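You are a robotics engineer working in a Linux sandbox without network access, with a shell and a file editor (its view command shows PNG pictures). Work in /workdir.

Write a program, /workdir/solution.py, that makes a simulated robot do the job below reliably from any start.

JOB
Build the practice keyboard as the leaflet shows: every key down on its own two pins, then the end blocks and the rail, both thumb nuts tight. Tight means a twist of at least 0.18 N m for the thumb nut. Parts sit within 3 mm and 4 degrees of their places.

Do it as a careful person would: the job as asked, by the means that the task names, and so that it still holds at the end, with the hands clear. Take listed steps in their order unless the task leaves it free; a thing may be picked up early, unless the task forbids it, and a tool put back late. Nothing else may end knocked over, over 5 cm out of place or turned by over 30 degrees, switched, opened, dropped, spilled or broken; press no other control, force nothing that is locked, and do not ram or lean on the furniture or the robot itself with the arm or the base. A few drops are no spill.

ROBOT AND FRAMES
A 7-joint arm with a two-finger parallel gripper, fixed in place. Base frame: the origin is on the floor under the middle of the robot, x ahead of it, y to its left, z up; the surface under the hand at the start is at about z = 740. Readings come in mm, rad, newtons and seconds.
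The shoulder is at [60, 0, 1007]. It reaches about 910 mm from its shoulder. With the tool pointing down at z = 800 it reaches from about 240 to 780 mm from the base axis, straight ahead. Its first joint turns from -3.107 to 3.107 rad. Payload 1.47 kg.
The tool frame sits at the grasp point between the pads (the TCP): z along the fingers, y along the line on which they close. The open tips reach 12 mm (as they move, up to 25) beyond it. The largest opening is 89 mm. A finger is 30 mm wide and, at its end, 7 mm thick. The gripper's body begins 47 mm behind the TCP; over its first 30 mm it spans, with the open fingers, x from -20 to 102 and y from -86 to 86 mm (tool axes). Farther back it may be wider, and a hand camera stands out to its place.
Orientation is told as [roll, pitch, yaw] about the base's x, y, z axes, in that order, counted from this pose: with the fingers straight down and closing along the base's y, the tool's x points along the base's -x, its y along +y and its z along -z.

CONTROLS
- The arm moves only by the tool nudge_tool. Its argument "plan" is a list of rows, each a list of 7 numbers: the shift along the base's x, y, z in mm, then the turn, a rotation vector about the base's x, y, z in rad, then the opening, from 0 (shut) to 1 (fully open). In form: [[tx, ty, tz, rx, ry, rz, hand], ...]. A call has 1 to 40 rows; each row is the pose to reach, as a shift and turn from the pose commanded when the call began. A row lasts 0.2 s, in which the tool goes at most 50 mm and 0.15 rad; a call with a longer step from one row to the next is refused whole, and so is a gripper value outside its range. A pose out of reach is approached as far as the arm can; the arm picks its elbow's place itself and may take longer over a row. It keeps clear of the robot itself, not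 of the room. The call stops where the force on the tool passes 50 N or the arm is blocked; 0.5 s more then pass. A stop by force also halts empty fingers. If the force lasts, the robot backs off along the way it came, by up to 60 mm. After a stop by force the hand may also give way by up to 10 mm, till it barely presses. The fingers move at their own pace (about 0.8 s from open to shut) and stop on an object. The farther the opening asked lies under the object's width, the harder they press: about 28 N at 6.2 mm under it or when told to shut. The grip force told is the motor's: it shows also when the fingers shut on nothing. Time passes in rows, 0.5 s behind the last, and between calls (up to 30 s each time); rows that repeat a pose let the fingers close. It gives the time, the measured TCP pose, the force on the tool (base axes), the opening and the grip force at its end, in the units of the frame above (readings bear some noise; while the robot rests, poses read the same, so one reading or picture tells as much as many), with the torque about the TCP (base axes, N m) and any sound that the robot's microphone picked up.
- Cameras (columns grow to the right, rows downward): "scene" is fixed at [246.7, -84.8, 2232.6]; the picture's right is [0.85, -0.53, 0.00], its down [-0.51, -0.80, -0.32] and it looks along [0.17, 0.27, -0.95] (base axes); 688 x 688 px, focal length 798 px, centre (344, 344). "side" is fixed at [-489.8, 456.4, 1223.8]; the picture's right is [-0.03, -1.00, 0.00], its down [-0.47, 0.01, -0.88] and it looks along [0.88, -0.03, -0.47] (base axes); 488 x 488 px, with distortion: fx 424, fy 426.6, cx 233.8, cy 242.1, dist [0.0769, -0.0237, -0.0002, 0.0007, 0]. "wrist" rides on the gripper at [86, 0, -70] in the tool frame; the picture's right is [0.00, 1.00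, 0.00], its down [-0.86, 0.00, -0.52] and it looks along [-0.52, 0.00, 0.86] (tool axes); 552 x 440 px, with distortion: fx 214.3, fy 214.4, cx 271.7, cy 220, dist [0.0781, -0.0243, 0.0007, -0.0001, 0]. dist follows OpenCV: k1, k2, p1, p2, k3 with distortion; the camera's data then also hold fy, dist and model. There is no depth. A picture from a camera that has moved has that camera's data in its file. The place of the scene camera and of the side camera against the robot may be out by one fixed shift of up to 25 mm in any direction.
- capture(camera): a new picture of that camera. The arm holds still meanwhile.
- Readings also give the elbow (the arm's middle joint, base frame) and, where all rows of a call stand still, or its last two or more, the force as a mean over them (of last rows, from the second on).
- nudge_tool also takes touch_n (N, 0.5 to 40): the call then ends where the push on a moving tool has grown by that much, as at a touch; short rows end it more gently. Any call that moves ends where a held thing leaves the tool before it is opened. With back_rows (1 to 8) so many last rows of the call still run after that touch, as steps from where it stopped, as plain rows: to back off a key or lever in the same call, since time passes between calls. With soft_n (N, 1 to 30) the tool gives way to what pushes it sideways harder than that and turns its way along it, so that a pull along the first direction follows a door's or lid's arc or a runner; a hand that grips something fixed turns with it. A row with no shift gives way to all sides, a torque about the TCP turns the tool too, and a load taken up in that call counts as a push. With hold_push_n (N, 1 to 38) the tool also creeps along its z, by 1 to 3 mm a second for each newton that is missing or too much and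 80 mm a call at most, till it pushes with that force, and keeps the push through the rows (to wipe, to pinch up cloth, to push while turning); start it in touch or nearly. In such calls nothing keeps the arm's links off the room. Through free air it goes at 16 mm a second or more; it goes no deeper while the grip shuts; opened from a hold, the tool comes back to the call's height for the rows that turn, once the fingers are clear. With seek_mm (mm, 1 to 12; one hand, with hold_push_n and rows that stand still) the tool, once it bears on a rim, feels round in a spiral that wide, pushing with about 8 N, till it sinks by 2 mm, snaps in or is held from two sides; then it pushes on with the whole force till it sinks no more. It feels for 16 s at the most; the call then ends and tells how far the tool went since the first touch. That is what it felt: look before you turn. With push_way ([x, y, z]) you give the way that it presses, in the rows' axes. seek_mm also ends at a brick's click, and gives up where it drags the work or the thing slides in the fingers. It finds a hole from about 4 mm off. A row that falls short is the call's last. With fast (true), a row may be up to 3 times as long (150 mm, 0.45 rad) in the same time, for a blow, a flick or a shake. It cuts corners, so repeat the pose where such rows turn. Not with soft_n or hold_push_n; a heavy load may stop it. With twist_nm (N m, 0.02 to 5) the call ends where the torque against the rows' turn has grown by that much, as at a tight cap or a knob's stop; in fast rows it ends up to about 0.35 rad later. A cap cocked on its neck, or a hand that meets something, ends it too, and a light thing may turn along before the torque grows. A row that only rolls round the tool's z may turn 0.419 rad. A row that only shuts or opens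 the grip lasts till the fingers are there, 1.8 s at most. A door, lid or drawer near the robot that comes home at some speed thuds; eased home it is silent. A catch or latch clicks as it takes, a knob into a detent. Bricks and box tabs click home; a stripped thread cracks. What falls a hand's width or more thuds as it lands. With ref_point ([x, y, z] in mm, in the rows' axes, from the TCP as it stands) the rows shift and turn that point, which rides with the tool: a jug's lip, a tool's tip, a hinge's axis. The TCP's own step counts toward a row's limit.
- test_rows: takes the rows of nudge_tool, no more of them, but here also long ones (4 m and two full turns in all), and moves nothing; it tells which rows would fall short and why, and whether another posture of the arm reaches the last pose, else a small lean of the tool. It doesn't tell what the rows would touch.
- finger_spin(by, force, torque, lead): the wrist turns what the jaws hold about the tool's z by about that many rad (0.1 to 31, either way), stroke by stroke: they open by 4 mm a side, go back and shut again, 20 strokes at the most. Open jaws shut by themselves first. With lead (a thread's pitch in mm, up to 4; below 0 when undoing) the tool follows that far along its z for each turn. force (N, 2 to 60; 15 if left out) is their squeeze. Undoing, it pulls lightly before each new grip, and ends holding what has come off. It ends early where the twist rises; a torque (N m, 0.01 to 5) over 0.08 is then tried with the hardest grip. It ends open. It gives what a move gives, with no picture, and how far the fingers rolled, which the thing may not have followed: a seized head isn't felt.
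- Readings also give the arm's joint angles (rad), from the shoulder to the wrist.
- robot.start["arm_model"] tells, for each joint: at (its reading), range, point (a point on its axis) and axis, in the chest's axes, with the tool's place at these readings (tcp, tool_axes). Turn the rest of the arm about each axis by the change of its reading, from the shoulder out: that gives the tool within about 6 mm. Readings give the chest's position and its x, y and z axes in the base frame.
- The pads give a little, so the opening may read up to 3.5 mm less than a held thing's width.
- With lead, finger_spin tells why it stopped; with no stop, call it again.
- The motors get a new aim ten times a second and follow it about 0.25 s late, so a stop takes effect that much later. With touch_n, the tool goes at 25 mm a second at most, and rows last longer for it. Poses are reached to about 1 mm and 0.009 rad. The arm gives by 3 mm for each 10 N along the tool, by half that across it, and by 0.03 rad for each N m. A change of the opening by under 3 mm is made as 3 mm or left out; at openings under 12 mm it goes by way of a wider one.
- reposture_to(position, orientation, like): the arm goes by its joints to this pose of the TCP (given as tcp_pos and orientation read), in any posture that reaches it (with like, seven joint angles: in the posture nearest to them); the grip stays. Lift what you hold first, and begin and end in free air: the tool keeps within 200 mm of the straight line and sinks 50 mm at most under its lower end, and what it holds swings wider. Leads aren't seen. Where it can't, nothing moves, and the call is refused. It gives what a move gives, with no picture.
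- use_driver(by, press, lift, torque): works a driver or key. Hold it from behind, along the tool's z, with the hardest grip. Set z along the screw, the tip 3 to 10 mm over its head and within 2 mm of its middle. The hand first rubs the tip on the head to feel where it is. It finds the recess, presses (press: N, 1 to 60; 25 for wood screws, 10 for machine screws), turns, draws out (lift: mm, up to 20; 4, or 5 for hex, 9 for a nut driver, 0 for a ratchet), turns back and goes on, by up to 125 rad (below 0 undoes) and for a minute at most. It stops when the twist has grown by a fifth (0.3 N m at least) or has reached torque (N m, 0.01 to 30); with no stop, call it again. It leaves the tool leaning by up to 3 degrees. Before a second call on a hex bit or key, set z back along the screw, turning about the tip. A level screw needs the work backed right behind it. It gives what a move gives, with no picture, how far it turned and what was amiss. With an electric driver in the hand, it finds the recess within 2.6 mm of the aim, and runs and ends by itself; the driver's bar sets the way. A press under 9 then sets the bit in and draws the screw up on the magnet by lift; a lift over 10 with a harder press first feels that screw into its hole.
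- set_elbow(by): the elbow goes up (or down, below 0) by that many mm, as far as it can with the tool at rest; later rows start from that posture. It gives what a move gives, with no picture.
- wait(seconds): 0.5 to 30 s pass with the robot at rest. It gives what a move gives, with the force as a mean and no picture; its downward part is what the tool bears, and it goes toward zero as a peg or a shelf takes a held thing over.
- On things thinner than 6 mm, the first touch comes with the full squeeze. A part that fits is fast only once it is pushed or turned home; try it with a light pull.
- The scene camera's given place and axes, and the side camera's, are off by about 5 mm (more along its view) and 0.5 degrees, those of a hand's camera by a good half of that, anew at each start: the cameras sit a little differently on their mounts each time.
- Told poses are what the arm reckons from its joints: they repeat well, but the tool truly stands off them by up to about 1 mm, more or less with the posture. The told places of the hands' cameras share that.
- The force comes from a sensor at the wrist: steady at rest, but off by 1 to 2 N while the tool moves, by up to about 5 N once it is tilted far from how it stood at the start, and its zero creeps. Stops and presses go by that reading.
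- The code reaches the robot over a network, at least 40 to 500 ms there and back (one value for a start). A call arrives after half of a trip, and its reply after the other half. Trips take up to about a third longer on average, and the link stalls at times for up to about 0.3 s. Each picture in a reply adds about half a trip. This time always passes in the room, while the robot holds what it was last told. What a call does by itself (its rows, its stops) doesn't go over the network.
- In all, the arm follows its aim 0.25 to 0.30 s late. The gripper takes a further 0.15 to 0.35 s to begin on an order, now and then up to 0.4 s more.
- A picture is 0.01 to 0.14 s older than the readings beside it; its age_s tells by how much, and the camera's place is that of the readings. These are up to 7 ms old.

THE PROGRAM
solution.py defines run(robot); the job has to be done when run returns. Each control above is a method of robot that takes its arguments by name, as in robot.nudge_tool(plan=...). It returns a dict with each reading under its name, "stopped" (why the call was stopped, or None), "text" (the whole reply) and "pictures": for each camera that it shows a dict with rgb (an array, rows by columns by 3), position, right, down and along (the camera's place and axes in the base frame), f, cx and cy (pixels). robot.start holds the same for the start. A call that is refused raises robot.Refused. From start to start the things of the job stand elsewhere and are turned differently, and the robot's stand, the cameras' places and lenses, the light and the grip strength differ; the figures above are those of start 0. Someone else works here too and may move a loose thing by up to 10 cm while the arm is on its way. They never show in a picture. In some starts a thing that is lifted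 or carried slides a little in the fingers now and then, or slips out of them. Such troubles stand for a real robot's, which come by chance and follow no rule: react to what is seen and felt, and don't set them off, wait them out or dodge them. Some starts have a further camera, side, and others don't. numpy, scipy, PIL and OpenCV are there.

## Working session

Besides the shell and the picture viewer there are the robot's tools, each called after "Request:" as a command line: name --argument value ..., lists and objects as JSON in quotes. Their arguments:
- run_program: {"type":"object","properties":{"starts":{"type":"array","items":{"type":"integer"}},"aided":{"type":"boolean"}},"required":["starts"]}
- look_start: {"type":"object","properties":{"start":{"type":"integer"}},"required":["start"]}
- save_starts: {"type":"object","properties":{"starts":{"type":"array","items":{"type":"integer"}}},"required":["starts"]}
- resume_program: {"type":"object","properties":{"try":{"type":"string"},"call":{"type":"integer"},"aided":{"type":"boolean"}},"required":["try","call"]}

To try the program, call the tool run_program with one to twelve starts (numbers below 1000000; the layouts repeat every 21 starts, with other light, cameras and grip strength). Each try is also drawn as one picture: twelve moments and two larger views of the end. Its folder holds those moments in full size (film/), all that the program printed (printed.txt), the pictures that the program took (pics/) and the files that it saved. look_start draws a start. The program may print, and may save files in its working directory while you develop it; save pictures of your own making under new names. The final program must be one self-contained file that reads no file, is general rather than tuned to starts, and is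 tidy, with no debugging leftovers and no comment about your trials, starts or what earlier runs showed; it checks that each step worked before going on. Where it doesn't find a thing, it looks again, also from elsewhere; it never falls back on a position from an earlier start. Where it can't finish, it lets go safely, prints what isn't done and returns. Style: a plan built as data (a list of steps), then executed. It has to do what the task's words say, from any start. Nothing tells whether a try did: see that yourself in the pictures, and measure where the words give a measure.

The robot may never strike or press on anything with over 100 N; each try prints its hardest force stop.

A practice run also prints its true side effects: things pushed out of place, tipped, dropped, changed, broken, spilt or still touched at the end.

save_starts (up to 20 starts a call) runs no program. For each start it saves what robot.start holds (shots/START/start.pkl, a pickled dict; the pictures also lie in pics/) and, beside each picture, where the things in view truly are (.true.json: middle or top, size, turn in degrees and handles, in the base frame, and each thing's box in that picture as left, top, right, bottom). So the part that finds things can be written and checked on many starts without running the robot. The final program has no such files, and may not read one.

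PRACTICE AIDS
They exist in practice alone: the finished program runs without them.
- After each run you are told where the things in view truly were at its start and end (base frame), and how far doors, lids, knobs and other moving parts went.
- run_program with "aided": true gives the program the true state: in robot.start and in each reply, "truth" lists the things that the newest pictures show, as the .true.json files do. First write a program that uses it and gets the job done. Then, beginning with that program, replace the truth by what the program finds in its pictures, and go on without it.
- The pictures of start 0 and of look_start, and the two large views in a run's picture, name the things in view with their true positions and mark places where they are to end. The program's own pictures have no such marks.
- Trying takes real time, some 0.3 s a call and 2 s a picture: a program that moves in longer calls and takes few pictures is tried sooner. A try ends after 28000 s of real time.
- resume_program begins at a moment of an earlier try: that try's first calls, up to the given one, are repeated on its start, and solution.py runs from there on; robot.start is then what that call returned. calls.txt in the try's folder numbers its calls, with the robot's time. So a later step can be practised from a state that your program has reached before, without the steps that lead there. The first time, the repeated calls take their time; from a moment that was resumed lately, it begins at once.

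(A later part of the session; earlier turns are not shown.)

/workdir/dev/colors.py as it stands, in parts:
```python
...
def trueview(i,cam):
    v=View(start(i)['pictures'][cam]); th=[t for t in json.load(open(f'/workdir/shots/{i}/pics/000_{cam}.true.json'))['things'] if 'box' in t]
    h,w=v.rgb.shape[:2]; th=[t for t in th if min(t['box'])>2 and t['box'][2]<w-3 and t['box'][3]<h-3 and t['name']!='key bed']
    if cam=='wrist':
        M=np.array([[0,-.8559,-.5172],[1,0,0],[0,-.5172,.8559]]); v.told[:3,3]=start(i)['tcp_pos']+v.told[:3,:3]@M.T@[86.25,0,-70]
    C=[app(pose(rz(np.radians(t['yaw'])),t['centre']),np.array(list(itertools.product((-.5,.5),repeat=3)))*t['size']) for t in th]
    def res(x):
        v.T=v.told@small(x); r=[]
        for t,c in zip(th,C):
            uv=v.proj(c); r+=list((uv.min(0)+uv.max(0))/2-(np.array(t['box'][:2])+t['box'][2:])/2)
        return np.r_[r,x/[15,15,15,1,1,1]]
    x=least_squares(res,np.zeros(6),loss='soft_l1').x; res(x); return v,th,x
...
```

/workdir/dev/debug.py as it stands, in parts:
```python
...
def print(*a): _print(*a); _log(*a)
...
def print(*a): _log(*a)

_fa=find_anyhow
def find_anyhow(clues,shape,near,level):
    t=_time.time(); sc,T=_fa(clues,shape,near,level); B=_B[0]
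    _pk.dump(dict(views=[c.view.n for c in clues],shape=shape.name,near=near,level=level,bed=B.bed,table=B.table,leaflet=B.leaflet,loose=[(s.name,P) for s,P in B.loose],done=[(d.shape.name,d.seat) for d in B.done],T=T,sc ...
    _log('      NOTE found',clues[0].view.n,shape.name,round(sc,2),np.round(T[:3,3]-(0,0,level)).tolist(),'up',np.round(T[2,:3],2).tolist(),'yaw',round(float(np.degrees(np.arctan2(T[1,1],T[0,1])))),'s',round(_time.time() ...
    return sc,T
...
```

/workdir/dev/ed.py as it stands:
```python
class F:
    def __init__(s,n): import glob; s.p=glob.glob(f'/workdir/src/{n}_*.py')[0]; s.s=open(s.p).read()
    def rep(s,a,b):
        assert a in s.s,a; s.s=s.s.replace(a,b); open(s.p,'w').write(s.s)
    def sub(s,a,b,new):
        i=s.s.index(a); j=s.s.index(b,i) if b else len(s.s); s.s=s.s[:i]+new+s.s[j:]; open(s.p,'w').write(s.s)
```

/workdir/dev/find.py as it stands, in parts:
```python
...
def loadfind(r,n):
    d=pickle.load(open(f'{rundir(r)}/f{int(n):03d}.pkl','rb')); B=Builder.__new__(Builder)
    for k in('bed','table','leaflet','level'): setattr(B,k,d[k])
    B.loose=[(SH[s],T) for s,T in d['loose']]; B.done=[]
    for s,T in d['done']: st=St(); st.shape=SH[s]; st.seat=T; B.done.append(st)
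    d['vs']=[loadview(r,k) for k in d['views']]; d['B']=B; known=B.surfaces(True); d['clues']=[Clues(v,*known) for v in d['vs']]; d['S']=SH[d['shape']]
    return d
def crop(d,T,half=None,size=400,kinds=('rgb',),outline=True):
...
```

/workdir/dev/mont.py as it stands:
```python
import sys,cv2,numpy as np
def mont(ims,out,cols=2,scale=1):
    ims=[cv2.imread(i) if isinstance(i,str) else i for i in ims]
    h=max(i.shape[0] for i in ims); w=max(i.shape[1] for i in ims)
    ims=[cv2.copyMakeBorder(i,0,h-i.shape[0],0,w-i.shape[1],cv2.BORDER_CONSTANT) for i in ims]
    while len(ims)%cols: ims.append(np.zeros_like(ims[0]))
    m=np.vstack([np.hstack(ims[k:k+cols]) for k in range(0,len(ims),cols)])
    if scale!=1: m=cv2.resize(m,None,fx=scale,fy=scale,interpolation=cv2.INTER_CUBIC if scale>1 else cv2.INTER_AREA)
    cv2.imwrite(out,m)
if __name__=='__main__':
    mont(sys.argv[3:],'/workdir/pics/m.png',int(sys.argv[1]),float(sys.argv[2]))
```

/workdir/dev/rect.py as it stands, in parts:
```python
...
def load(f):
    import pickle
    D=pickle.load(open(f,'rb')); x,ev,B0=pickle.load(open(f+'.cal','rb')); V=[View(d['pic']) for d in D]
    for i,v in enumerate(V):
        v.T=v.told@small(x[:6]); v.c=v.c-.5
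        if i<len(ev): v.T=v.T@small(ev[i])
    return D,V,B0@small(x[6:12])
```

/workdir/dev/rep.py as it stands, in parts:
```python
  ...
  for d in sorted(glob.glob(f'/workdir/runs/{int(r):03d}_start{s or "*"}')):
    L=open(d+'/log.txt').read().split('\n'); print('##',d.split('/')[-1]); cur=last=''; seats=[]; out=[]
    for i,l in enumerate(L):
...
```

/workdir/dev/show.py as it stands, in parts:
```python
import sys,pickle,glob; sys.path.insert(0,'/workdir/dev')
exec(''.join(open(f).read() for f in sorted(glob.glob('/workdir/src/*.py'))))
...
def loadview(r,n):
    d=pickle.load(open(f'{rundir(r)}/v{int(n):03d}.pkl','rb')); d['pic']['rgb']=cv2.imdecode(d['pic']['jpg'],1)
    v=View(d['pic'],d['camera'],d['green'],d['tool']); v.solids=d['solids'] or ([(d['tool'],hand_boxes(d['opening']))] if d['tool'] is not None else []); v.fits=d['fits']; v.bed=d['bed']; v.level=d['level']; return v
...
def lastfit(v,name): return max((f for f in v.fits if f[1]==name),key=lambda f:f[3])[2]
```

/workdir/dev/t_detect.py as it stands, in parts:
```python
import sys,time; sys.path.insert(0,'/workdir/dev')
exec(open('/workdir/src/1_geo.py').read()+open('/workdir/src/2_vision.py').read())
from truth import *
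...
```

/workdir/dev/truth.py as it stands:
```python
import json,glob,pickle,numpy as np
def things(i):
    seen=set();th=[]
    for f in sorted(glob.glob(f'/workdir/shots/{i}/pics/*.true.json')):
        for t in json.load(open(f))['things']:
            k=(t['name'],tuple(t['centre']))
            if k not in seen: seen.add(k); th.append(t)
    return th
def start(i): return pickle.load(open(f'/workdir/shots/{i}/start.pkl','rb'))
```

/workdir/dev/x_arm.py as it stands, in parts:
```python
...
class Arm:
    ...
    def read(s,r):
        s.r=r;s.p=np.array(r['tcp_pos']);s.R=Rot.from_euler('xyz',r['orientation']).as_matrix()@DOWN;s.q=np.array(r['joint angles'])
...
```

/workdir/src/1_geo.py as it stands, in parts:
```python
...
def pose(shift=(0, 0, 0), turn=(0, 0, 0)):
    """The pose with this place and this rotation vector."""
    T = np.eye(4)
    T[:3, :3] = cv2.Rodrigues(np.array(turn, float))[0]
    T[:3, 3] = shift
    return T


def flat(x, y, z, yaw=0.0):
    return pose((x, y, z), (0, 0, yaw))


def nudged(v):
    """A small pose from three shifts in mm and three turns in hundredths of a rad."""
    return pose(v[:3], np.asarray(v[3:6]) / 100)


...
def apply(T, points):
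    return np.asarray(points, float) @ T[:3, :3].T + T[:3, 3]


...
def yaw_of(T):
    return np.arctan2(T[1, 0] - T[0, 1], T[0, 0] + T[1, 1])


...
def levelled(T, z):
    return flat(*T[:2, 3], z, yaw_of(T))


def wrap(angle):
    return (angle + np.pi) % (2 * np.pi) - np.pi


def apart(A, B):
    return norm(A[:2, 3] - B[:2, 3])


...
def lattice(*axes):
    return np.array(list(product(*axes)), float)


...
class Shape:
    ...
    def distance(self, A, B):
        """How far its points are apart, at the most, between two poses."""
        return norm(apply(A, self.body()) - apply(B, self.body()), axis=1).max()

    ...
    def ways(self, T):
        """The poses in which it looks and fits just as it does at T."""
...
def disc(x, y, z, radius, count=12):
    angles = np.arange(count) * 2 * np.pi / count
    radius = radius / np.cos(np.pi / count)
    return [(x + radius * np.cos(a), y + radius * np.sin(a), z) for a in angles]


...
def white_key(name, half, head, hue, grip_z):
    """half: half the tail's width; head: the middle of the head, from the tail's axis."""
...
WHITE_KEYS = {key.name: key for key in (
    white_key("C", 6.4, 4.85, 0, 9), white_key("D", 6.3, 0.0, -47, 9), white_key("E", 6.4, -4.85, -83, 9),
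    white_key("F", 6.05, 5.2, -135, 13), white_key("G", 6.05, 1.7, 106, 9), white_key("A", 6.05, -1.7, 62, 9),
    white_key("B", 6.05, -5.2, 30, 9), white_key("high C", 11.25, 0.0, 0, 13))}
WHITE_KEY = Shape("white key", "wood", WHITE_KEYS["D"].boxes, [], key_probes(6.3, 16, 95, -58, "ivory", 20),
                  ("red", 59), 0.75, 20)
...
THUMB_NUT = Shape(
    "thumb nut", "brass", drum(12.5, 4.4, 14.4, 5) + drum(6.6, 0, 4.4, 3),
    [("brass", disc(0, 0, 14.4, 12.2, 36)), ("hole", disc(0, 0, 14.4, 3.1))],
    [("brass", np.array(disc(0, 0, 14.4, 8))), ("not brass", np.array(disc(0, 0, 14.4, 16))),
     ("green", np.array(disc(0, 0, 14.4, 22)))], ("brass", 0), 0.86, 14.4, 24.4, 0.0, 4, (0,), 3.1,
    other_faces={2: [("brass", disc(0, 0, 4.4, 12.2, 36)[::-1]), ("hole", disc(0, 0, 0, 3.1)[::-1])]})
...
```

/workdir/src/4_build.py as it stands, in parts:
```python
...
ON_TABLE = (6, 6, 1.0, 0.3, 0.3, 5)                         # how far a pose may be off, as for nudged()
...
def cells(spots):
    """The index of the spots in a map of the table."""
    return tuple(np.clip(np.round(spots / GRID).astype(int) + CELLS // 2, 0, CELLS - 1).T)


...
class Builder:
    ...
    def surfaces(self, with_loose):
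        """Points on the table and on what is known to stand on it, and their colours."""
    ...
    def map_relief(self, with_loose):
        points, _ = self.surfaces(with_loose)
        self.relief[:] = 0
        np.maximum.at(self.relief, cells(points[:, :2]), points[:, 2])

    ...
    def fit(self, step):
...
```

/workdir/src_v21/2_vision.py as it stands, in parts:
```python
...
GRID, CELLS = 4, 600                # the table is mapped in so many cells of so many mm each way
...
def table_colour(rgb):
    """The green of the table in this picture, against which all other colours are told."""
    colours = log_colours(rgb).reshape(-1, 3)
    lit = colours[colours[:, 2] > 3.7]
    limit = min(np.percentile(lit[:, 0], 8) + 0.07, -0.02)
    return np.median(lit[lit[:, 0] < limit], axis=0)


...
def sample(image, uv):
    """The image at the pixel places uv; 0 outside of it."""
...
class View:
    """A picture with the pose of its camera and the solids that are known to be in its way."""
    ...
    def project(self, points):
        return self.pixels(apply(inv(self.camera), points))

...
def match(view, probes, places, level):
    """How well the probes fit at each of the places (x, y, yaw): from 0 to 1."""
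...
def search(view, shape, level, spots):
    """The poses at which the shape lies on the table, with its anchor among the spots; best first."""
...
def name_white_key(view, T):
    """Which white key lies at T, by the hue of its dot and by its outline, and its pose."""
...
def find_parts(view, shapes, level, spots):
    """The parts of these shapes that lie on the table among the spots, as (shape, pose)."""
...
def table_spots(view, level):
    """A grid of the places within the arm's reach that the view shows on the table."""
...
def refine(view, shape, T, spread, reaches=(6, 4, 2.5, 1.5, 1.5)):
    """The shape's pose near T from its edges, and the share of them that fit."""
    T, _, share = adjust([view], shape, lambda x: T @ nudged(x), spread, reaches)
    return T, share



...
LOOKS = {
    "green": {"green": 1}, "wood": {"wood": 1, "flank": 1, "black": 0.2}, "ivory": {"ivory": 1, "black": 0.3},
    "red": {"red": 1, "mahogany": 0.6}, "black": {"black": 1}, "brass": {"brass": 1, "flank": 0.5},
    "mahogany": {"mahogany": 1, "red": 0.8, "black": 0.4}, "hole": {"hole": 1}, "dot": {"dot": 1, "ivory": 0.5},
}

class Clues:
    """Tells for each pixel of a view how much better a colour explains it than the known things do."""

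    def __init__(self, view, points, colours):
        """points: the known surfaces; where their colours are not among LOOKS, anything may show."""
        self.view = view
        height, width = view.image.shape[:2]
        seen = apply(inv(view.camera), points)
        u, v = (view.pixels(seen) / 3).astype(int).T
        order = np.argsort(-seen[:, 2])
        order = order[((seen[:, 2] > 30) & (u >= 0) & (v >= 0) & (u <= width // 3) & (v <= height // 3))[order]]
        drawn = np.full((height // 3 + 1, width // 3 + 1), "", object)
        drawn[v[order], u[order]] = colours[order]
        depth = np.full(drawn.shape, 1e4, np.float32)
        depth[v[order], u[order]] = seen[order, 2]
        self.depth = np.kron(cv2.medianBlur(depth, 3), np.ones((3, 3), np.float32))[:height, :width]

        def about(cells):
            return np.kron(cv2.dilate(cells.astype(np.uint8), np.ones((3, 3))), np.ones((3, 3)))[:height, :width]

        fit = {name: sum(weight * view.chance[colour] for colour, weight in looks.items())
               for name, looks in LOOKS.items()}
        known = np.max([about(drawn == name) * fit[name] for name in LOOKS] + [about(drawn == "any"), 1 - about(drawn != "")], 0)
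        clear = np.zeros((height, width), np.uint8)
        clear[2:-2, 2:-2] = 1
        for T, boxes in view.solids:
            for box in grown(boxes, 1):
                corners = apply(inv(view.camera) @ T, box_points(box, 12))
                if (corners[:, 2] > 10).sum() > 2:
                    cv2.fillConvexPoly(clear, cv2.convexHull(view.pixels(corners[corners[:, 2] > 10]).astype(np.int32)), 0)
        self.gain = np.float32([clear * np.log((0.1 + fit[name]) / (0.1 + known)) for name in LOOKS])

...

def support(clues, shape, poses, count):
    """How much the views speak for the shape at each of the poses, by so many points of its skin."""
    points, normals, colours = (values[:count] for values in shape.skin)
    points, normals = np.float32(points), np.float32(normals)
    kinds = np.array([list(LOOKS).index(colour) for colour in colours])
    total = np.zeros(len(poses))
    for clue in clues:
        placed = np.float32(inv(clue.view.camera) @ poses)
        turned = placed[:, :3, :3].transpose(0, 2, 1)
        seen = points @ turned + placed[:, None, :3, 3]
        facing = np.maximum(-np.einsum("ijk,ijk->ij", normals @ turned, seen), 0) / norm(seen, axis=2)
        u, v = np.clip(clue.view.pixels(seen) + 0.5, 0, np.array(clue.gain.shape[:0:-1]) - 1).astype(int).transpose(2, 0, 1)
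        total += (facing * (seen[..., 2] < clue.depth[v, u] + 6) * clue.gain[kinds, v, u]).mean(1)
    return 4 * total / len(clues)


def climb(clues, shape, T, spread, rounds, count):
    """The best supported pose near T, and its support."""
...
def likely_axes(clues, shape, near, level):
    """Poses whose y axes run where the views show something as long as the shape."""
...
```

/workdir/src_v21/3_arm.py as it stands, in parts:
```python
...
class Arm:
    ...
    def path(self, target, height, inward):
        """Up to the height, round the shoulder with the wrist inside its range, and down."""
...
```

View /workdir/pics/m.png

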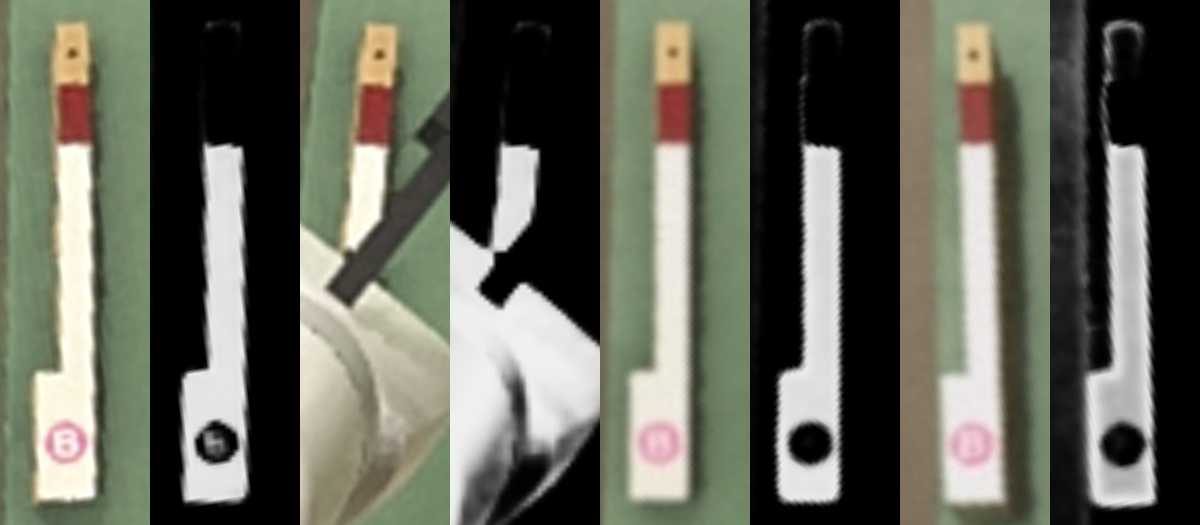

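```bash
cd /workdir && cat > /tmp/n1.py <<'E'
import sys,re; sys.path.insert(0,'/workdir/dev')
from show import *
from truth import *
import colors
NM={'red':'C','ora':'D','yel':'E','gre':'F','blu':'G','pur':'A','pin':'B','wid':'high C'}
data=[]
def feats(v,T):
    out=[]
    for key in WHITE_KEYS.values():
        R,sh=refine(v,key,T,ON_TABLE,(4,2.5,1.5)); head=key.dot[0]
        dot=np.median(sample(v.colours,v.project(apply(R,disc(head,-73.3,20,6.2,16)))),0)
        iv=np.median(sample(v.colours,v.project(apply(R,lattice((-2,2),np.linspace(-55,35,8),[20])))),0)
        out.append([sh,*dot,*iv])
    return np.array(out)
for i in range(40):
    p=start(i)['pictures']['scene']; v=View(p,colors.trueview(i,'scene')[0].T,table_colour(p['rgb'])); th=[t for t in things(i) if 'dot' in t['name']]
    for sc,T in search(v,WHITE_KEY,740,table_spots(v,740)):
        t=min(th,key=lambda t:norm(np.array(t['centre'][:2])-T[:2,3]))
        if norm(np.array(t['centre'][:2])-T[:2,3])<15: data.append(('scene',i,NM[t['name'][:3]],name_white_key(v,T)[0].name,feats(v,T)))
for d in sorted(glob.glob('/workdir/runs/0[12]*')):
    if not glob.glob(d+'/log.txt') or int(d.split('/')[-1][:3])<14: continue
    r=re.sub(r'0*(\d+)_start',r'\1_',d.split('/')[-1])
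    for l in open(d+'/log.txt'):
        m=re.match(r'      fit (\d+) measure_loose ([A-G]|high C) .* ([\d.]+)$',l)
        if m and float(m[3])>0.8:
            v=loadview(r,m[1]); T0=lastfit(v,m[2])
            hits=search(v,WHITE_KEY,v.level,T0[:2,3]+lattice(*[np.arange(-80,81,3)]*2))
            for sc,T in hits:
                if apart(T,T0)<12: data.append(('wrist',r,m[2],name_white_key(v,T)[0].name,feats(v,T)))
pickle.dump(data,open('/tmp/names.pkl','wb')); print(len(data))
E
time python3 /tmp/n1.py; cat > /tmp/n2.py <<'E'
import pickle,numpy as np
D=pickle.load(open('/tmp/names.pkl','rb')); N=['C','D','E','F','G','A','B','high C']
for cam in('scene','wrist'):
    d=[x for x in D if x[0]==cam]; print(cam,len(d),'old wrong',[(x[1],x[2],x[3]) for x in d if x[2]!=x[3]])
    for k,n in enumerate(N):
        a=np.array([x[4][k] for x in d if x[2]==n]); rel=a[:,1:4]-a[:,4:7]
        print(n,len(a),'share',np.percentile(a[:,0],[5,50]).round(2),'rel',np.median(rel,0).round(2),rel.std(0).round(2),'hue',np.percentile(np.degrees(np.arctan2(rel[:,1],rel[:,0])),[0,5,50,95,100]).round())
E
python3 /tmp/n2.py
```

```text
451
scene 274 old wrong [(1, 'A', 'F'), (6, 'E', 'G'), (7, 'high C', 'G'), (8, 'E', 'G'), (8, 'B', 'A'), (8, 'D', 'G'), (10, 'B', 'G'), (22, 'C', 'G'), (25, 'E', 'G'), (29, 'D', 'G'), (33, 'E', 'G'), (37, 'D', 'high C'), (38, 'C', 'G'), (38, 'B', 'high C')]
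C 35 share [0.86 0.97] rel [ 0.28 -0.03 -0.5 ] [0.1  0.03 0.19] hue [-11. -10.  -6.  34. 120.]
D 35 share [0.65 0.97] rel [ 0.37 -0.35 -0.53] [0.1  0.1  0.13] hue [-84. -53. -44. -38. 118.]
E 33 share [0.7  0.94] rel [ 0.07 -0.55 -0.18] [0.03 0.21 0.11] hue [-83. -83. -82. 110. 111.]
F 38 share [0.96 0.99] rel [-0.19 -0.23 -0.35] [0.08 0.07 0.06] hue [-140. -136. -130. -125. -123.]
G 33 share [0.77 0.97] rel [-0.06  0.25 -0.52] [0.05 0.1  0.34] hue [-63.  56. 105. 117. 137.]
A 32 share [0.84 0.99] rel [ 0.15  0.25 -0.68] [0.07 0.1  0.16] hue [ 52.  55.  59.  66. 163.]
B 34 share [0.85 0.97] rel [ 0.24  0.12 -0.36] [0.06 0.03 0.09] hue [ 19.  23.  27.  33. 112.]
high C 34 share [0.92 0.98] rel [ 0.26 -0.04 -0.48] [0.11 0.02 0.15] hue [-13. -12.  -8.  -4. 115.]
wrist 177 old wrong []
C 31 share [0.94 1.  ] rel [ 0.43 -0.02 -0.62] [0.06 0.03 0.1 ] hue [-13. -10.  -3.   1.   1.]
D 19 share [0.96 1.  ] rel [ 0.41 -0.48 -0.55] [0.02 0.06 0.05] hue [-52. -52. -49. -45. -42.]
E 26 share [0.94 0.97] rel [ 0.08 -0.73 -0.22] [0.01 0.07 0.07] hue [-86. -85. -84. -83. -83.]
F 22 share [0.94 1.  ] rel [-0.43 -0.41 -0.35] [0.09 0.07 0.07] hue [-141. -140. -137. -133. -131.]
G 25 share [0.95 0.99] rel [-0.16  0.34 -0.53] [0.05 0.05 0.11] hue [111. 112. 115. 119. 125.]
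A 16 share [0.95 1.  ] rel [ 0.24  0.44 -0.85] [0.05 0.08 0.14] hue [58. 58. 61. 63. 63.]
B 17 share [0.98 1.  ] rel [ 0.33  0.2  -0.39] [0.05 0.03 0.1 ] hue [29. 29. 31. 35. 37.]
high C 21 share [0.96 1.  ] rel [ 0.41 -0.04 -0.67] [0.11 0.02 0.18] hue [-8. -8. -5. -3. -3.]
real	2m28.512s
user	2m31.812s
sys	0m0.492s
```

```bash
cd /workdir && cat > /tmp/n3.py <<'E'
import pickle,numpy as np
D=pickle.load(open('/tmp/names.pkl','rb')); N=['C','D','E','F','G','A','B','high C']; H=np.radians([-5,-47,-83,-134,111,60,29,-5])
for w in (1,2,3):
    bad=[];marg=[]
    for cam,i,n,old,F in D:
        rel=F[:,1:4]-F[:,4:7]; c=np.abs((np.arctan2(rel[:,1],rel[:,0])-H+np.pi)%(2*np.pi)-np.pi)+w*(1-F[:,0]); k=c.argmin()
        if N[k]!=n: bad.append((cam[0],i,n,N[k],round(float(c[k]),2)))
        elif cam=='wrist': marg.append(np.sort(c)[1]-c[k])
    print(w,bad,np.percentile(marg,[0,5,50]).round(2))
E
python3 /tmp/n3.py
```

```text
1 [('s', 1, 'A', 'E', 0.92), ('s', 6, 'E', 'G', 0.5), ('s', 7, 'high C', 'F', 0.99), ('s', 8, 'E', 'G', 0.3), ('s', 8, 'D', 'G', 0.59), ('s', 10, 'B', 'G', 0.29), ('s', 16, 'G', 'D', 0.37), ('s', 22, 'C', 'G', 0.53), ('s', 24, 'G', 'A', 0.55), ('s', 25, 'E', 'G', 0.38), ('s', 29, 'D', 'E', 0.44), ('s', 33, 'E', 'D', 0.58), ('s', 37, 'D', 'E', 0.64), ('s', 38, 'C', 'G', 0.45)] [0.1  0.23 0.76]
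2 [('s', 1, 'A', 'C', 1.23), ('s', 6, 'E', 'G', 0.89), ('s', 7, 'high C', 'F', 1.41), ('s', 8, 'E', 'G', 0.57), ('s', 8, 'D', 'G', 1.08), ('s', 10, 'B', 'G', 0.51), ('s', 16, 'G', 'D', 0.54), ('s', 22, 'C', 'G', 0.86), ('s', 24, 'G', 'A', 0.78), ('s', 25, 'E', 'G', 0.68), ('s', 29, 'D', 'E', 0.85), ('s', 33, 'E', 'D', 0.98), ('s', 37, 'D', 'E', 0.95), ('s', 38, 'C', 'G', 0.81)] [0.29 0.44 0.93]
3 [('s', 1, 'A', 'C', 1.39), ('s', 6, 'E', 'G', 1.27), ('s', 7, 'high C', 'F', 1.82), ('s', 8, 'E', 'G', 0.83), ('s', 8, 'D', 'G', 1.57), ('s', 10, 'B', 'G', 0.74), ('s', 16, 'G', 'D', 0.71), ('s', 22, 'C', 'G', 1.2), ('s', 24, 'G', 'E', 0.97), ('s', 25, 'E', 'G', 0.98), ('s', 29, 'D', 'E', 1.26), ('s', 33, 'E', 'D', 1.38), ('s', 37, 'D', 'E', 1.26), ('s', 38, 'C', 'G', 1.17)] [0.43 0.63 1.12]
```

```bash
cd /workdir && python3 - <<'E'
import sys; sys.path.insert(0,'dev')
from ed import F
f=F(2)
f.sub("def name_white_key(view, T):","def find_parts(",'''def name_white_key(view, T):
    """Which white key lies at T, by the hue of its dot and by its outline, and its pose."""
    guesses = []
    for key in WHITE_KEYS.values():
        place, share = refine(view, key, T, ON_TABLE, (4, 2.5, 1.5))
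        head, hue = key.dot
        dot, ivory = (np.median(sample(view.colours, view.project(apply(place, spots))), axis=0)
                      for spots in (disc(head, -73.3, 20, 6.2, 16), lattice((-2, 2), np.linspace(-55, 35, 8), [20])))
        red, blue, _ = dot - ivory
        guesses.append((abs(wrap(np.arctan2(blue, red) - np.radians(hue))) - 2.5 * share, key, levelled(place, T[2, 3])))
    return min(guesses, key=lambda guess: guess[0])[1:]


''')
f.rep('''GRID, CELLS = 4, 600                # the table is mapped in so many cells of so many mm each way
''','''GRID, CELLS = 4, 600                # the table is mapped in so many cells of so many mm each way

# How far a part's pose may be off before it is measured, as for nudged().
ON_TABLE = (6, 6, 1.0, 0.3, 0.3, 5)
ROUND_ON_TABLE = (6, 6, 1.0, 0.3, 0.3, 0.01)
ON_BED = (3, 3, 0.7, 0.05, 0.05, 1.5)
IN_SEAT = (2, 2, 0.7, 0.3, 0.3, 1.5)
FIRM_IN_JAWS = (0.8, 2, 0.3, 0.2, 0.5, 1)
LOOSE_IN_JAWS = (0.8, 4, 2, 4, 0.7, 1)
''')
f=F(4)
f.sub("ON_TABLE = (6, 6","PLAY = 12.0","")
f=F(1)
f.rep('white_key("C", 6.4, 4.85, 0, 9)','white_key("C", 6.4, 4.85, -5, 9)')
f.rep('white_key("G", 6.05, 1.7, 106, 9), white_key("A", 6.05, -1.7, 62, 9)','white_key("G", 6.05, 1.7, 111, 9), white_key("A", 6.05, -1.7, 60, 9)')
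f.rep('white_key("high C", 11.25, 0.0, 0, 13)','white_key("high C", 11.25, 0.0, -5, 13)')
E
cat > /tmp/d1.py <<'E'
import sys; sys.path.insert(0,'/workdir/dev')
from find import *
d=loadfind('22_4',127); lv=d['level']
T=flat(381,424,795-10,np.radians(-38))@pose((-1.7,0,0))
print(support(d['clues'],d['S'],T[None],4000), climb(d['clues'],d['S'],T,1,7,4000))
ims=crop(d,T,kinds=('rgb','ivory','wood'),size=330)
d=loadfind('22_4',84); ims+=crop(d,d['T'],size=330)
mont(ims,'/workdir/pics/m.png',4)
E
python3 /tmp/d1.py
```

```text
[0.48773236] (np.float64(0.6391078755259514), array([[ 7.84219108e-01,  6.18214250e-01, -5.30238870e-02,
         3.79673368e+02],
       [-6.18899904e-01,  7.85458070e-01,  4.30450412e-03,
         4.24934951e+02],
       [ 4.43091458e-02,  2.94408042e-02,  9.98583967e-01,
         7.84620829e+02],
       [ 0.00000000e+00,  0.00000000e+00,  0.00000000e+00,
         1.00000000e+00]]))
```

View /workdir/pics/m.png

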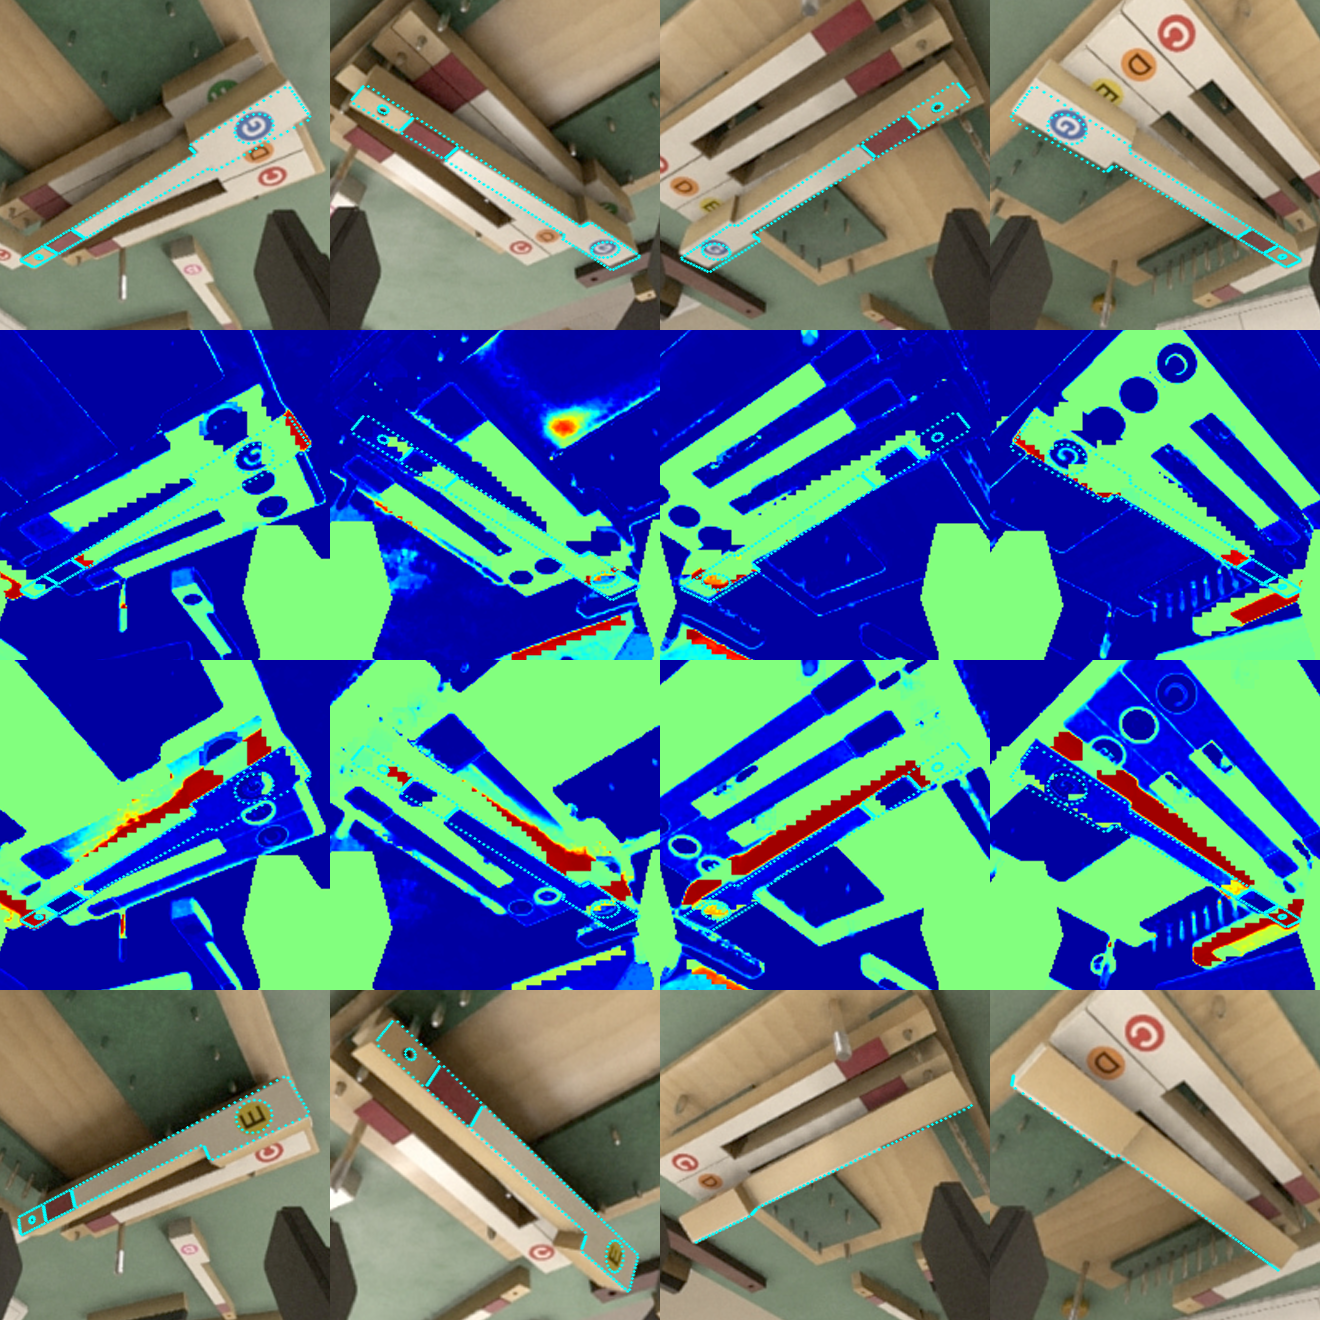

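```bash
cd /workdir && python3 - <<'E'
import sys; sys.path.insert(0,'dev')
from ed import F
f=F(2)
f.rep('''def log_colours(rgb):''','''def cells(spots):
    """The index of the spots in a map of the table."""
    return tuple(np.moveaxis(np.clip(np.round(spots / GRID).astype(int) + CELLS // 2, 0, CELLS - 1), -1, 0))


def log_colours(rgb):''')
f.sub("def find_anyhow(","def tell_way_up",'''def likely_falls(clues, shape, near, relief):
    """The best supported of many poses in which a part that fell from the pose near may lie on the relief."""
    chance, count = np.random.default_rng(0), 30000
    scatter = chance.normal(size=(3, count)) * chance.choice((0.4, 1, 2), count)
    middles, yaws = near[:2, 3] + 25 * scatter[:2].T, yaw_of(near) + 0.3 * scatter[2]
    along = np.linspace(-1, 1, 31) * shape.half_length
    under = relief[cells(middles[:, None] + along[:, None] * np.c_[-np.sin(yaws), np.cos(yaws)][:, None])]
    slopes = np.linspace(-0.3, 0.3, 13)
    heights = np.array([(under - slope * along).max(1) for slope in slopes])
    turns = np.c_[yaws, slopes[heights.argmin(0)] + chance.normal(0, 0.04, count), chance.integers(0, 8, count) * np.pi / 4]
    poses = np.tile(np.eye(4), (count, 1, 1))
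    poses[:, :3, :3] = Rotation.from_euler("ZXY", turns).as_matrix()
    poses[:, :3, 3] = np.c_[middles, heights.min(0) + shape.height / 2 + chance.uniform(-10, 4, count)]
    poses = poses @ pose((0, 0, -shape.height / 2))
    for keep, points in ((1500, 100), (30, 500)):
        scores = np.concatenate([support(clues, shape, chunk, points) for chunk in np.array_split(poses, 20)])
        poses = poses[np.argsort(-scores)[:keep]]
    return list(poses)


def find_anyhow(clues, shape, near, level, relief):
    """The support and pose of a part of this shape that lies in any way about the pose near."""
    turns = np.arange(0, 2 * np.pi, np.pi / 2 if shape is THUMB_NUT else np.pi)
    guesses = [axis @ flat(0, 0, 0, turn) @ pose(turn=(0, k * np.pi / 2, 0)) @ pose((0, 0, -shape.height / 2))
               for axis in likely_axes(clues, shape, near[:2, 3], level) for turn in turns for k in range(4)]
    guesses += [near] + likely_falls(clues, shape, near, relief)
    for keep, spread, rounds, count in ((16, 3, 7, 250), (5, 2, 7, 900), (1, 1, 7, 4000)):
        found = sorted((climb(clues, shape, T, spread, rounds, count) for T in guesses), key=lambda hit: -hit[0])
        guesses = [T for _, T in found[:keep]]
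    return found[0]


''')
f=F(4)
f.sub("def cells(spots):","def grip_on","")
E
sed -i 's/def find_anyhow(clues,shape,near,level):/def find_anyhow(clues,shape,near,level,relief):/; s/sc,T=_fa(clues,shape,near,level)/sc,T=_fa(clues,shape,near,level,relief)/; s/near=near,level=level,/near=near,level=level,clutter=B.clutter,/' dev/debug.py
sed -i "s/    B.loose=\[(SH/    B.clutter=d.get('clutter',np.zeros((0,2))); B.relief=np.zeros((CELLS,CELLS)); B.loose=[(SH/" dev/find.py
cat > /tmp/d2.py <<'E'
import sys,time; sys.path.insert(0,'/workdir/dev')
from find import *
for r,n in (('22_4',127),('22_4',56),('22_4',70),('22_4',84),('22_4',16),('22_8',19),('22_8',24),('22_8',58),('22_8',88),('22_9',14),('22_9',65)):
    d=loadfind(r,n); B=d['B']
    if n==127: B.loose.append((WHITE_KEYS['high C'],flat(524,519,B.level,np.radians(-132)))); known=B.surfaces(True); d['clues']=[Clues(v,*known) for v in d['vs']]
    B.map_relief(True); t=time.time(); g=likely_falls(d['clues'],d['S'],d['near'],B.relief); t1=time.time()-t
    sc,T=find_anyhow(d['clues'],d['S'],d['near'],d['level'],B.relief)
    print(r,n,d['shape'],'old',round(d['score'],2),d['T'][:3,3].round(),d['T'][2,:3].round(2),'new',round(sc,2),T[:3,3].round(),T[2,:3].round(2),'best fall',support(d['clues'],d['S'],g[0][None],2000).round(2),round(min(d['S'].distance(x,T) for x in g)),'t',round(t1),round(time.time()-t-t1))
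E
python3 /tmp/d2.py
```

```text
22_4 127 G old 1.52 [524. 518. 739.] [-0.01  0.    1.  ] new 0.48 [385. 425. 785.] [ 0.41  0.1  -0.91] best fall [0.39] 13 t 2 11
22_4 56 E old 0.27 [373. 439. 805.] [ 0.58 -0.04 -0.81] new 0.22 [369. 451. 800.] [-0.76 -0.02 -0.65] best fall [0.24] 5 t 2 12
22_4 70 E old 0.27 [374. 439. 805.] [ 0.58 -0.04 -0.82] new 0.21 [368. 450. 800.] [-0.77 -0.01 -0.63] best fall [0.12] 5 t 2 11
22_4 84 E old 0.41 [366. 444. 787.] [-0.86  0.    0.51] new 0.4 [366. 445. 787.] [-0.87  0.    0.5 ] best fall [0.21] 7 t 1 11
22_4 16 C old 1.63 [331. 540. 761.] [ 0.02 -0.   -1.  ] new 1.63 [331. 540. 761.] [ 0.02 -0.   -1.  ] best fall [1.43] 8 t 1 12
22_8 19 C old 0.83 [524. 227. 774.] [0.63 0.13 0.76] new 0.83 [524. 227. 774.] [0.63 0.13 0.77] best fall [0.43] 10 t 1 12
22_8 24 C old 0.91 [524. 229. 772.] [0.39 0.13 0.91] new 0.91 [524. 229. 771.] [0.39 0.13 0.91] best fall [0.6] 9 t 1 12
22_8 58 E old 0.44 [512. 147. 790.] [-0.8   0.11 -0.59] new 0.44 [512. 147. 790.] [-0.81  0.11 -0.58] best fall [0.41] 7 t 1 11
22_8 88 G old 0.71 [541. 146. 786.] [0.05 0.03 1.  ] new 0.71 [541. 146. 786.] [0.05 0.03 1.  ] best fall [0.41] 6 t 1 12
22_9 14 C old 0.75 [347. 399. 779.] [0.91 0.14 0.4 ] new 0.74 [347. 399. 778.] [0.91 0.14 0.4 ] best fall [0.31] 11 t 1 11
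22_9 65 E old 0.55 [456. 294. 768.] [-0.89  0.    0.46] new 0.56 [456. 294. 768.] [-0.89  0.    0.46] best fall [0.39] 9 t 1 12
```

```bash
cd /workdir && cat > /tmp/d3.py <<'E'
import sys,time,inspect; sys.path.insert(0,'/workdir/dev')
from find import *
import find,show
src=open('/workdir/src/2_vision.py').read(); src=src[src.index('class Clues'):src.index('def support')]
V={'base':src,
 'nodil':src.replace("[about(drawn == name) * fit[name] for name in LOOKS]","[(about(drawn == name) if name=='green' else np.kron(drawn==name,np.ones((3,3)))[:height,:width]) * fit[name] for name in LOOKS]"),
 'blur':src.replace("[about(drawn == name) * fit[name] for name in LOOKS]","[(about(drawn == name) if name=='green' else np.minimum(2*cv2.GaussianBlur(np.kron(drawn==name,np.ones((3,3))),(0,0),1.0),1)[:height,:width]) * fit[name] for name in LOOKS]")}
true84=loadfind('22_4',84)['T']; ims=[]
for r,n in (('22_4',127),('22_4',56),('22_4',70),('22_8',58),('22_9',65)):
    d=loadfind(r,n); B=d['B']; T0=d['T']
    if n==127: B.loose.append((WHITE_KEYS['high C'],flat(524,519,B.level,np.radians(-132)))); T0=flat(380,425,784.6,np.radians(-38.3))
    if n in(56,70): T0=true84
    known=B.surfaces(True); B.map_relief(True)
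    for name,s in V.items():
        g=dict(vars(show)); exec(s,g); clues=[g['Clues'](v,*known) for v in d['vs']]
        st,Tt=climb(clues,d['S'],T0,1,7,4000); sc,T=find_anyhow(clues,d['S'],d['near'],d['level'],B.relief)
        print(r,n,name,'true',round(st,2),Tt[:3,3].round(),Tt[2,:3].round(2),'found',round(sc,2),'off',round(d['S'].distance(T,Tt)))
        if n==56 and name=='blur': d['clues']=clues; ims+=crop(d,Tt,kinds=('rgb','wood'),size=300)
mont(ims,'/workdir/pics/m.png',4)
E
python3 /tmp/d3.py
```

```text
22_4 127 base true 0.58 [380. 425. 785.] [0.05 0.03 1.  ] found 0.48 off 52
22_4 127 nodil true 0.99 [379. 425. 784.] [0.04 0.03 1.  ] found 0.99 off 0
22_4 127 blur true 0.85 [379. 425. 785.] [0.04 0.03 1.  ] found 0.85 off 0
22_4 56 base true 0.39 [366. 444. 787.] [-0.86 -0.    0.51] found 0.22 off 22
22_4 56 nodil true 0.69 [365. 445. 787.] [-0.87 -0.    0.49] found 0.51 off 25
22_4 56 blur true 0.59 [366. 445. 787.] [-0.87 -0.    0.5 ] found 0.4 off 24
22_4 70 base true 0.41 [366. 444. 787.] [-0.87  0.    0.5 ] found 0.21 off 21
22_4 70 nodil true 0.72 [366. 445. 787.] [-0.88  0.    0.48] found 0.49 off 25
22_4 70 blur true 0.62 [366. 444. 787.] [-0.87 -0.    0.5 ] found 0.62 off 0
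22_8 58 base true 0.44 [512. 147. 790.] [-0.81  0.11 -0.58] found 0.44 off 0
22_8 58 nodil true 0.55 [512. 147. 790.] [-0.82  0.11 -0.55] found 0.55 off 7
22_8 58 blur true 0.51 [512. 147. 790.] [-0.82  0.11 -0.56] found 0.51 off 7
22_9 65 base true 0.55 [456. 294. 768.] [-0.88 -0.    0.48] found 0.56 off 1
22_9 65 nodil true 0.79 [456. 294. 768.] [-0.88 -0.    0.47] found 0.79 off 0
22_9 65 blur true 0.71 [456. 294. 768.] [-0.88  0.    0.47] found 0.72 off 0
```

View /workdir/pics/m.png

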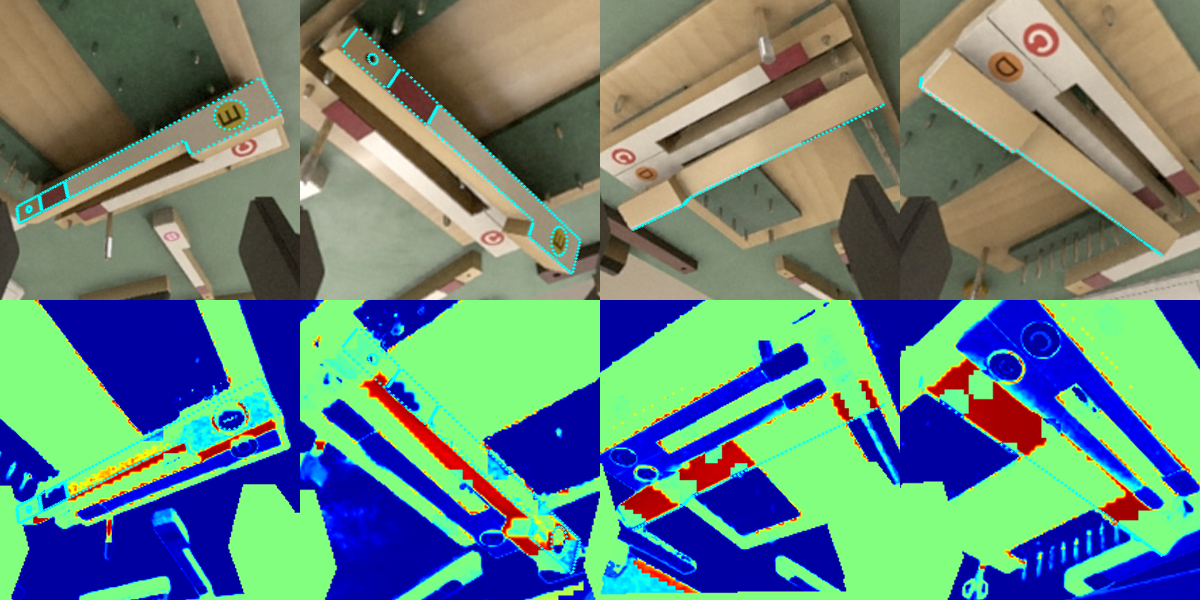

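```bash
cd /workdir && python3 - <<'E'
import sys; sys.path.insert(0,'dev')
from ed import F
f=F(2)
f.sub("        def about(cells):","        clear = np.zeros",'''        def about(name, blur):
            there = np.kron(drawn == name, np.ones((3, 3), np.float32))[:height, :width]
            return np.minimum((1 + blur) * cv2.GaussianBlur(there, (0, 0), blur), 1)

        fit = {name: sum(weight * view.chance[colour] for colour, weight in looks.items())
               for name, looks in LOOKS.items()}
        unknown = cv2.erode(about("", 1), np.ones((7, 7)))
        known = np.max([about(name, 3 if name == "green" else 0.8) * fit[name] for name in LOOKS]
                       + [about("any", 2), unknown], 0)
''')
f.sub("    for keep, spread, rounds, count in ((16","def tell_way_up",'''    middle = pose((0, 0, shape.height / 2))
    for keep, spread, count, rolls in ((12, 3, 250, 1), (3, 2, 700, 8), (5, 3, 400, 1), (2, 1.5, 1000, 1), (1, 1, 4000, 1)):
        found = sorted((climb(clues, shape, T, spread, count) for T in guesses), key=lambda hit: -hit[0])
        guesses = [T @ middle @ pose(turn=(0, 2 * np.pi * k / rolls, 0)) @ inv(middle)
                   for _, T in found[:keep] for k in range(rolls)]
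    return found[0]


''')
f.rep("def climb(clues, shape, T, spread, rounds, count):","def climb(clues, shape, T, spread, count):")
f.rep("    for _ in range(rounds):\n        steps = chance","    for _ in range(7):\n        steps = chance")
E
cat > /tmp/d4.py <<'E'
import sys,time,re; sys.path.insert(0,'/workdir/dev')
from find import *
fs=[f for r in sys.argv[1:] for f in sorted(glob.glob(f'/workdir/runs/{r}/f*.pkl'))]
for f in fs:
    r=re.sub(r'0*(\d+)_start',r'\1_',f.split('/')[-2]); n=int(f.split('/')[-1][1:-4])
    if r=='22_4' and n>127 or r=='22_8' and n>100 or r=='22_9' and n>101: continue
    d=loadfind(r,n); B=d['B']
    if (r,n)==('22_4',127): B.loose.append((WHITE_KEYS['high C'],flat(524,519,B.level,np.radians(-132)))); known=B.surfaces(True); d['clues']=[Clues(v,*known) for v in d['vs']]
    B.map_relief(True); t=time.time(); sc,T=find_anyhow(d['clues'],d['S'],d['near'],d['level'],B.relief); off=min(d['S'].distance(w,d['T']) for w in d['S'].ways(T))
    print(r,n,d['shape'][:5],round(d['score'],2),'->',round(sc,2),*((T[:3,3].round(),T[2,:3].round(2),'off',round(off)) if off>4 else ()),end=' | ',flush=True)
print(round(time.time()-t))
E
(python3 /tmp/d4.py '022*' > /tmp/o1 2>&1 &) ; timeout 570 python3 /tmp/d4.py '021*' '018_start12'; sleep 5; cat /tmp/o1
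```

```text
21_1 68 black 2.09 -> 1.96 | 21_1 75 black 2.28 -> 2.17 | 21_1 85 black 1.09 -> 1.07 | 21_13 33 F 1.98 -> 1.88 | 21_13 100 black 1.81 -> 1.73 | 21_13 107 black 2.09 -> 1.79 [ 575. -441.  749.] [ 0.99 -0.   -0.15] off 138 | 21_13 114 black 2.28 -> 2.24 | 21_13 124 black 1.14 -> 1.14 | 21_13 134 black 0.83 -> 0.41 | 21_13 138 black 1.39 -> 1.42 | 21_6 12 C 2.11 -> 1.95 | 21_6 60 B 2.13 -> 1.78 | 21_6 67 B 2.41 -> 2.3 | 21_6 71 B 2.29 -> 1.98 | 21_6 75 B 2.39 -> 2.12 | 21_6 80 B 2.19 -> 1.87 | 21_6 180 rail 2.55 -> 2.33 | 18_12 25 E 2.12 -> 1.89 | 18_12 115 black 1.55 -> 1.51 | 18_12 148 end b 1.04 -> 1.3 [547. 421. 782.] [-0.2   0.02 -0.98] off 46 | 18_12 155 end b 2.2 -> 2.08 [673. 275. 770.] [ 0.1   0.01 -1.  ] off 195 | 18_12 166 end b 0.98 -> 1.22 [547. 423. 782.] [ 0.28 -0.03 -0.96] off 193 | 18_12 173 end b 2.26 -> 2.02 [671. 276. 769.] [-0.07  0.02 -1.  ] off 45 | 18_12 184 end b 0.97 -> 1.26 [548. 423. 782.] [-0.26  0.03 -0.96] off 193 | 18_12 191 end b 2.2 -> 1.98 [676. 287. 754.] [-1.   -0.01 -0.03] off 196 | 12
22_4 16 C 1.63 -> 1.72 | 22_4 23 C 1.67 -> 1.48 | 22_4 33 C 2.15 -> 1.95 | 22_4 56 E 0.27 -> 0.67 [365. 445. 787.] [-0.87  0.    0.49] off 32 | 22_4 70 E 0.27 -> 0.7 [366. 445. 787.] [-0.87  0.    0.49] off 32 | 22_4 84 E 0.41 -> 0.7 | 22_4 91 E 2.14 -> 1.88 | 22_4 101 E 2.15 -> 1.92 | 22_4 127 G 1.52 -> 0.92 [379. 425. 784.] [0.04 0.03 1.  ] off 281 | 22_8 19 C 0.83 -> 0.97 | 22_8 24 C 0.91 -> 1.03 | 22_8 31 C 2.37 -> 2.3 | 22_8 58 E 0.44 -> 0.71 [512. 148. 782.] [-0.96  0.11  0.24] off 15 | 22_8 65 E 2.11 -> 2.03 | 22_8 88 G 0.71 -> 1.02 | 22_8 95 G 2.55 -> 2.51 | 22_9 14 C 0.75 -> 0.92 | 22_9 21 C 2.45 -> 2.21 | 22_9 31 C 2.21 -> 1.98 | 22_9 37 C 2.24 -> 1.96 | 22_9 65 E 0.55 -> 0.76 | 22_9 72 E 2.39 -> 2.1 | 22_9 82 E 2.09 -> 1.91 | 22_9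 88 E 2.2 -> 1.93 | 
```

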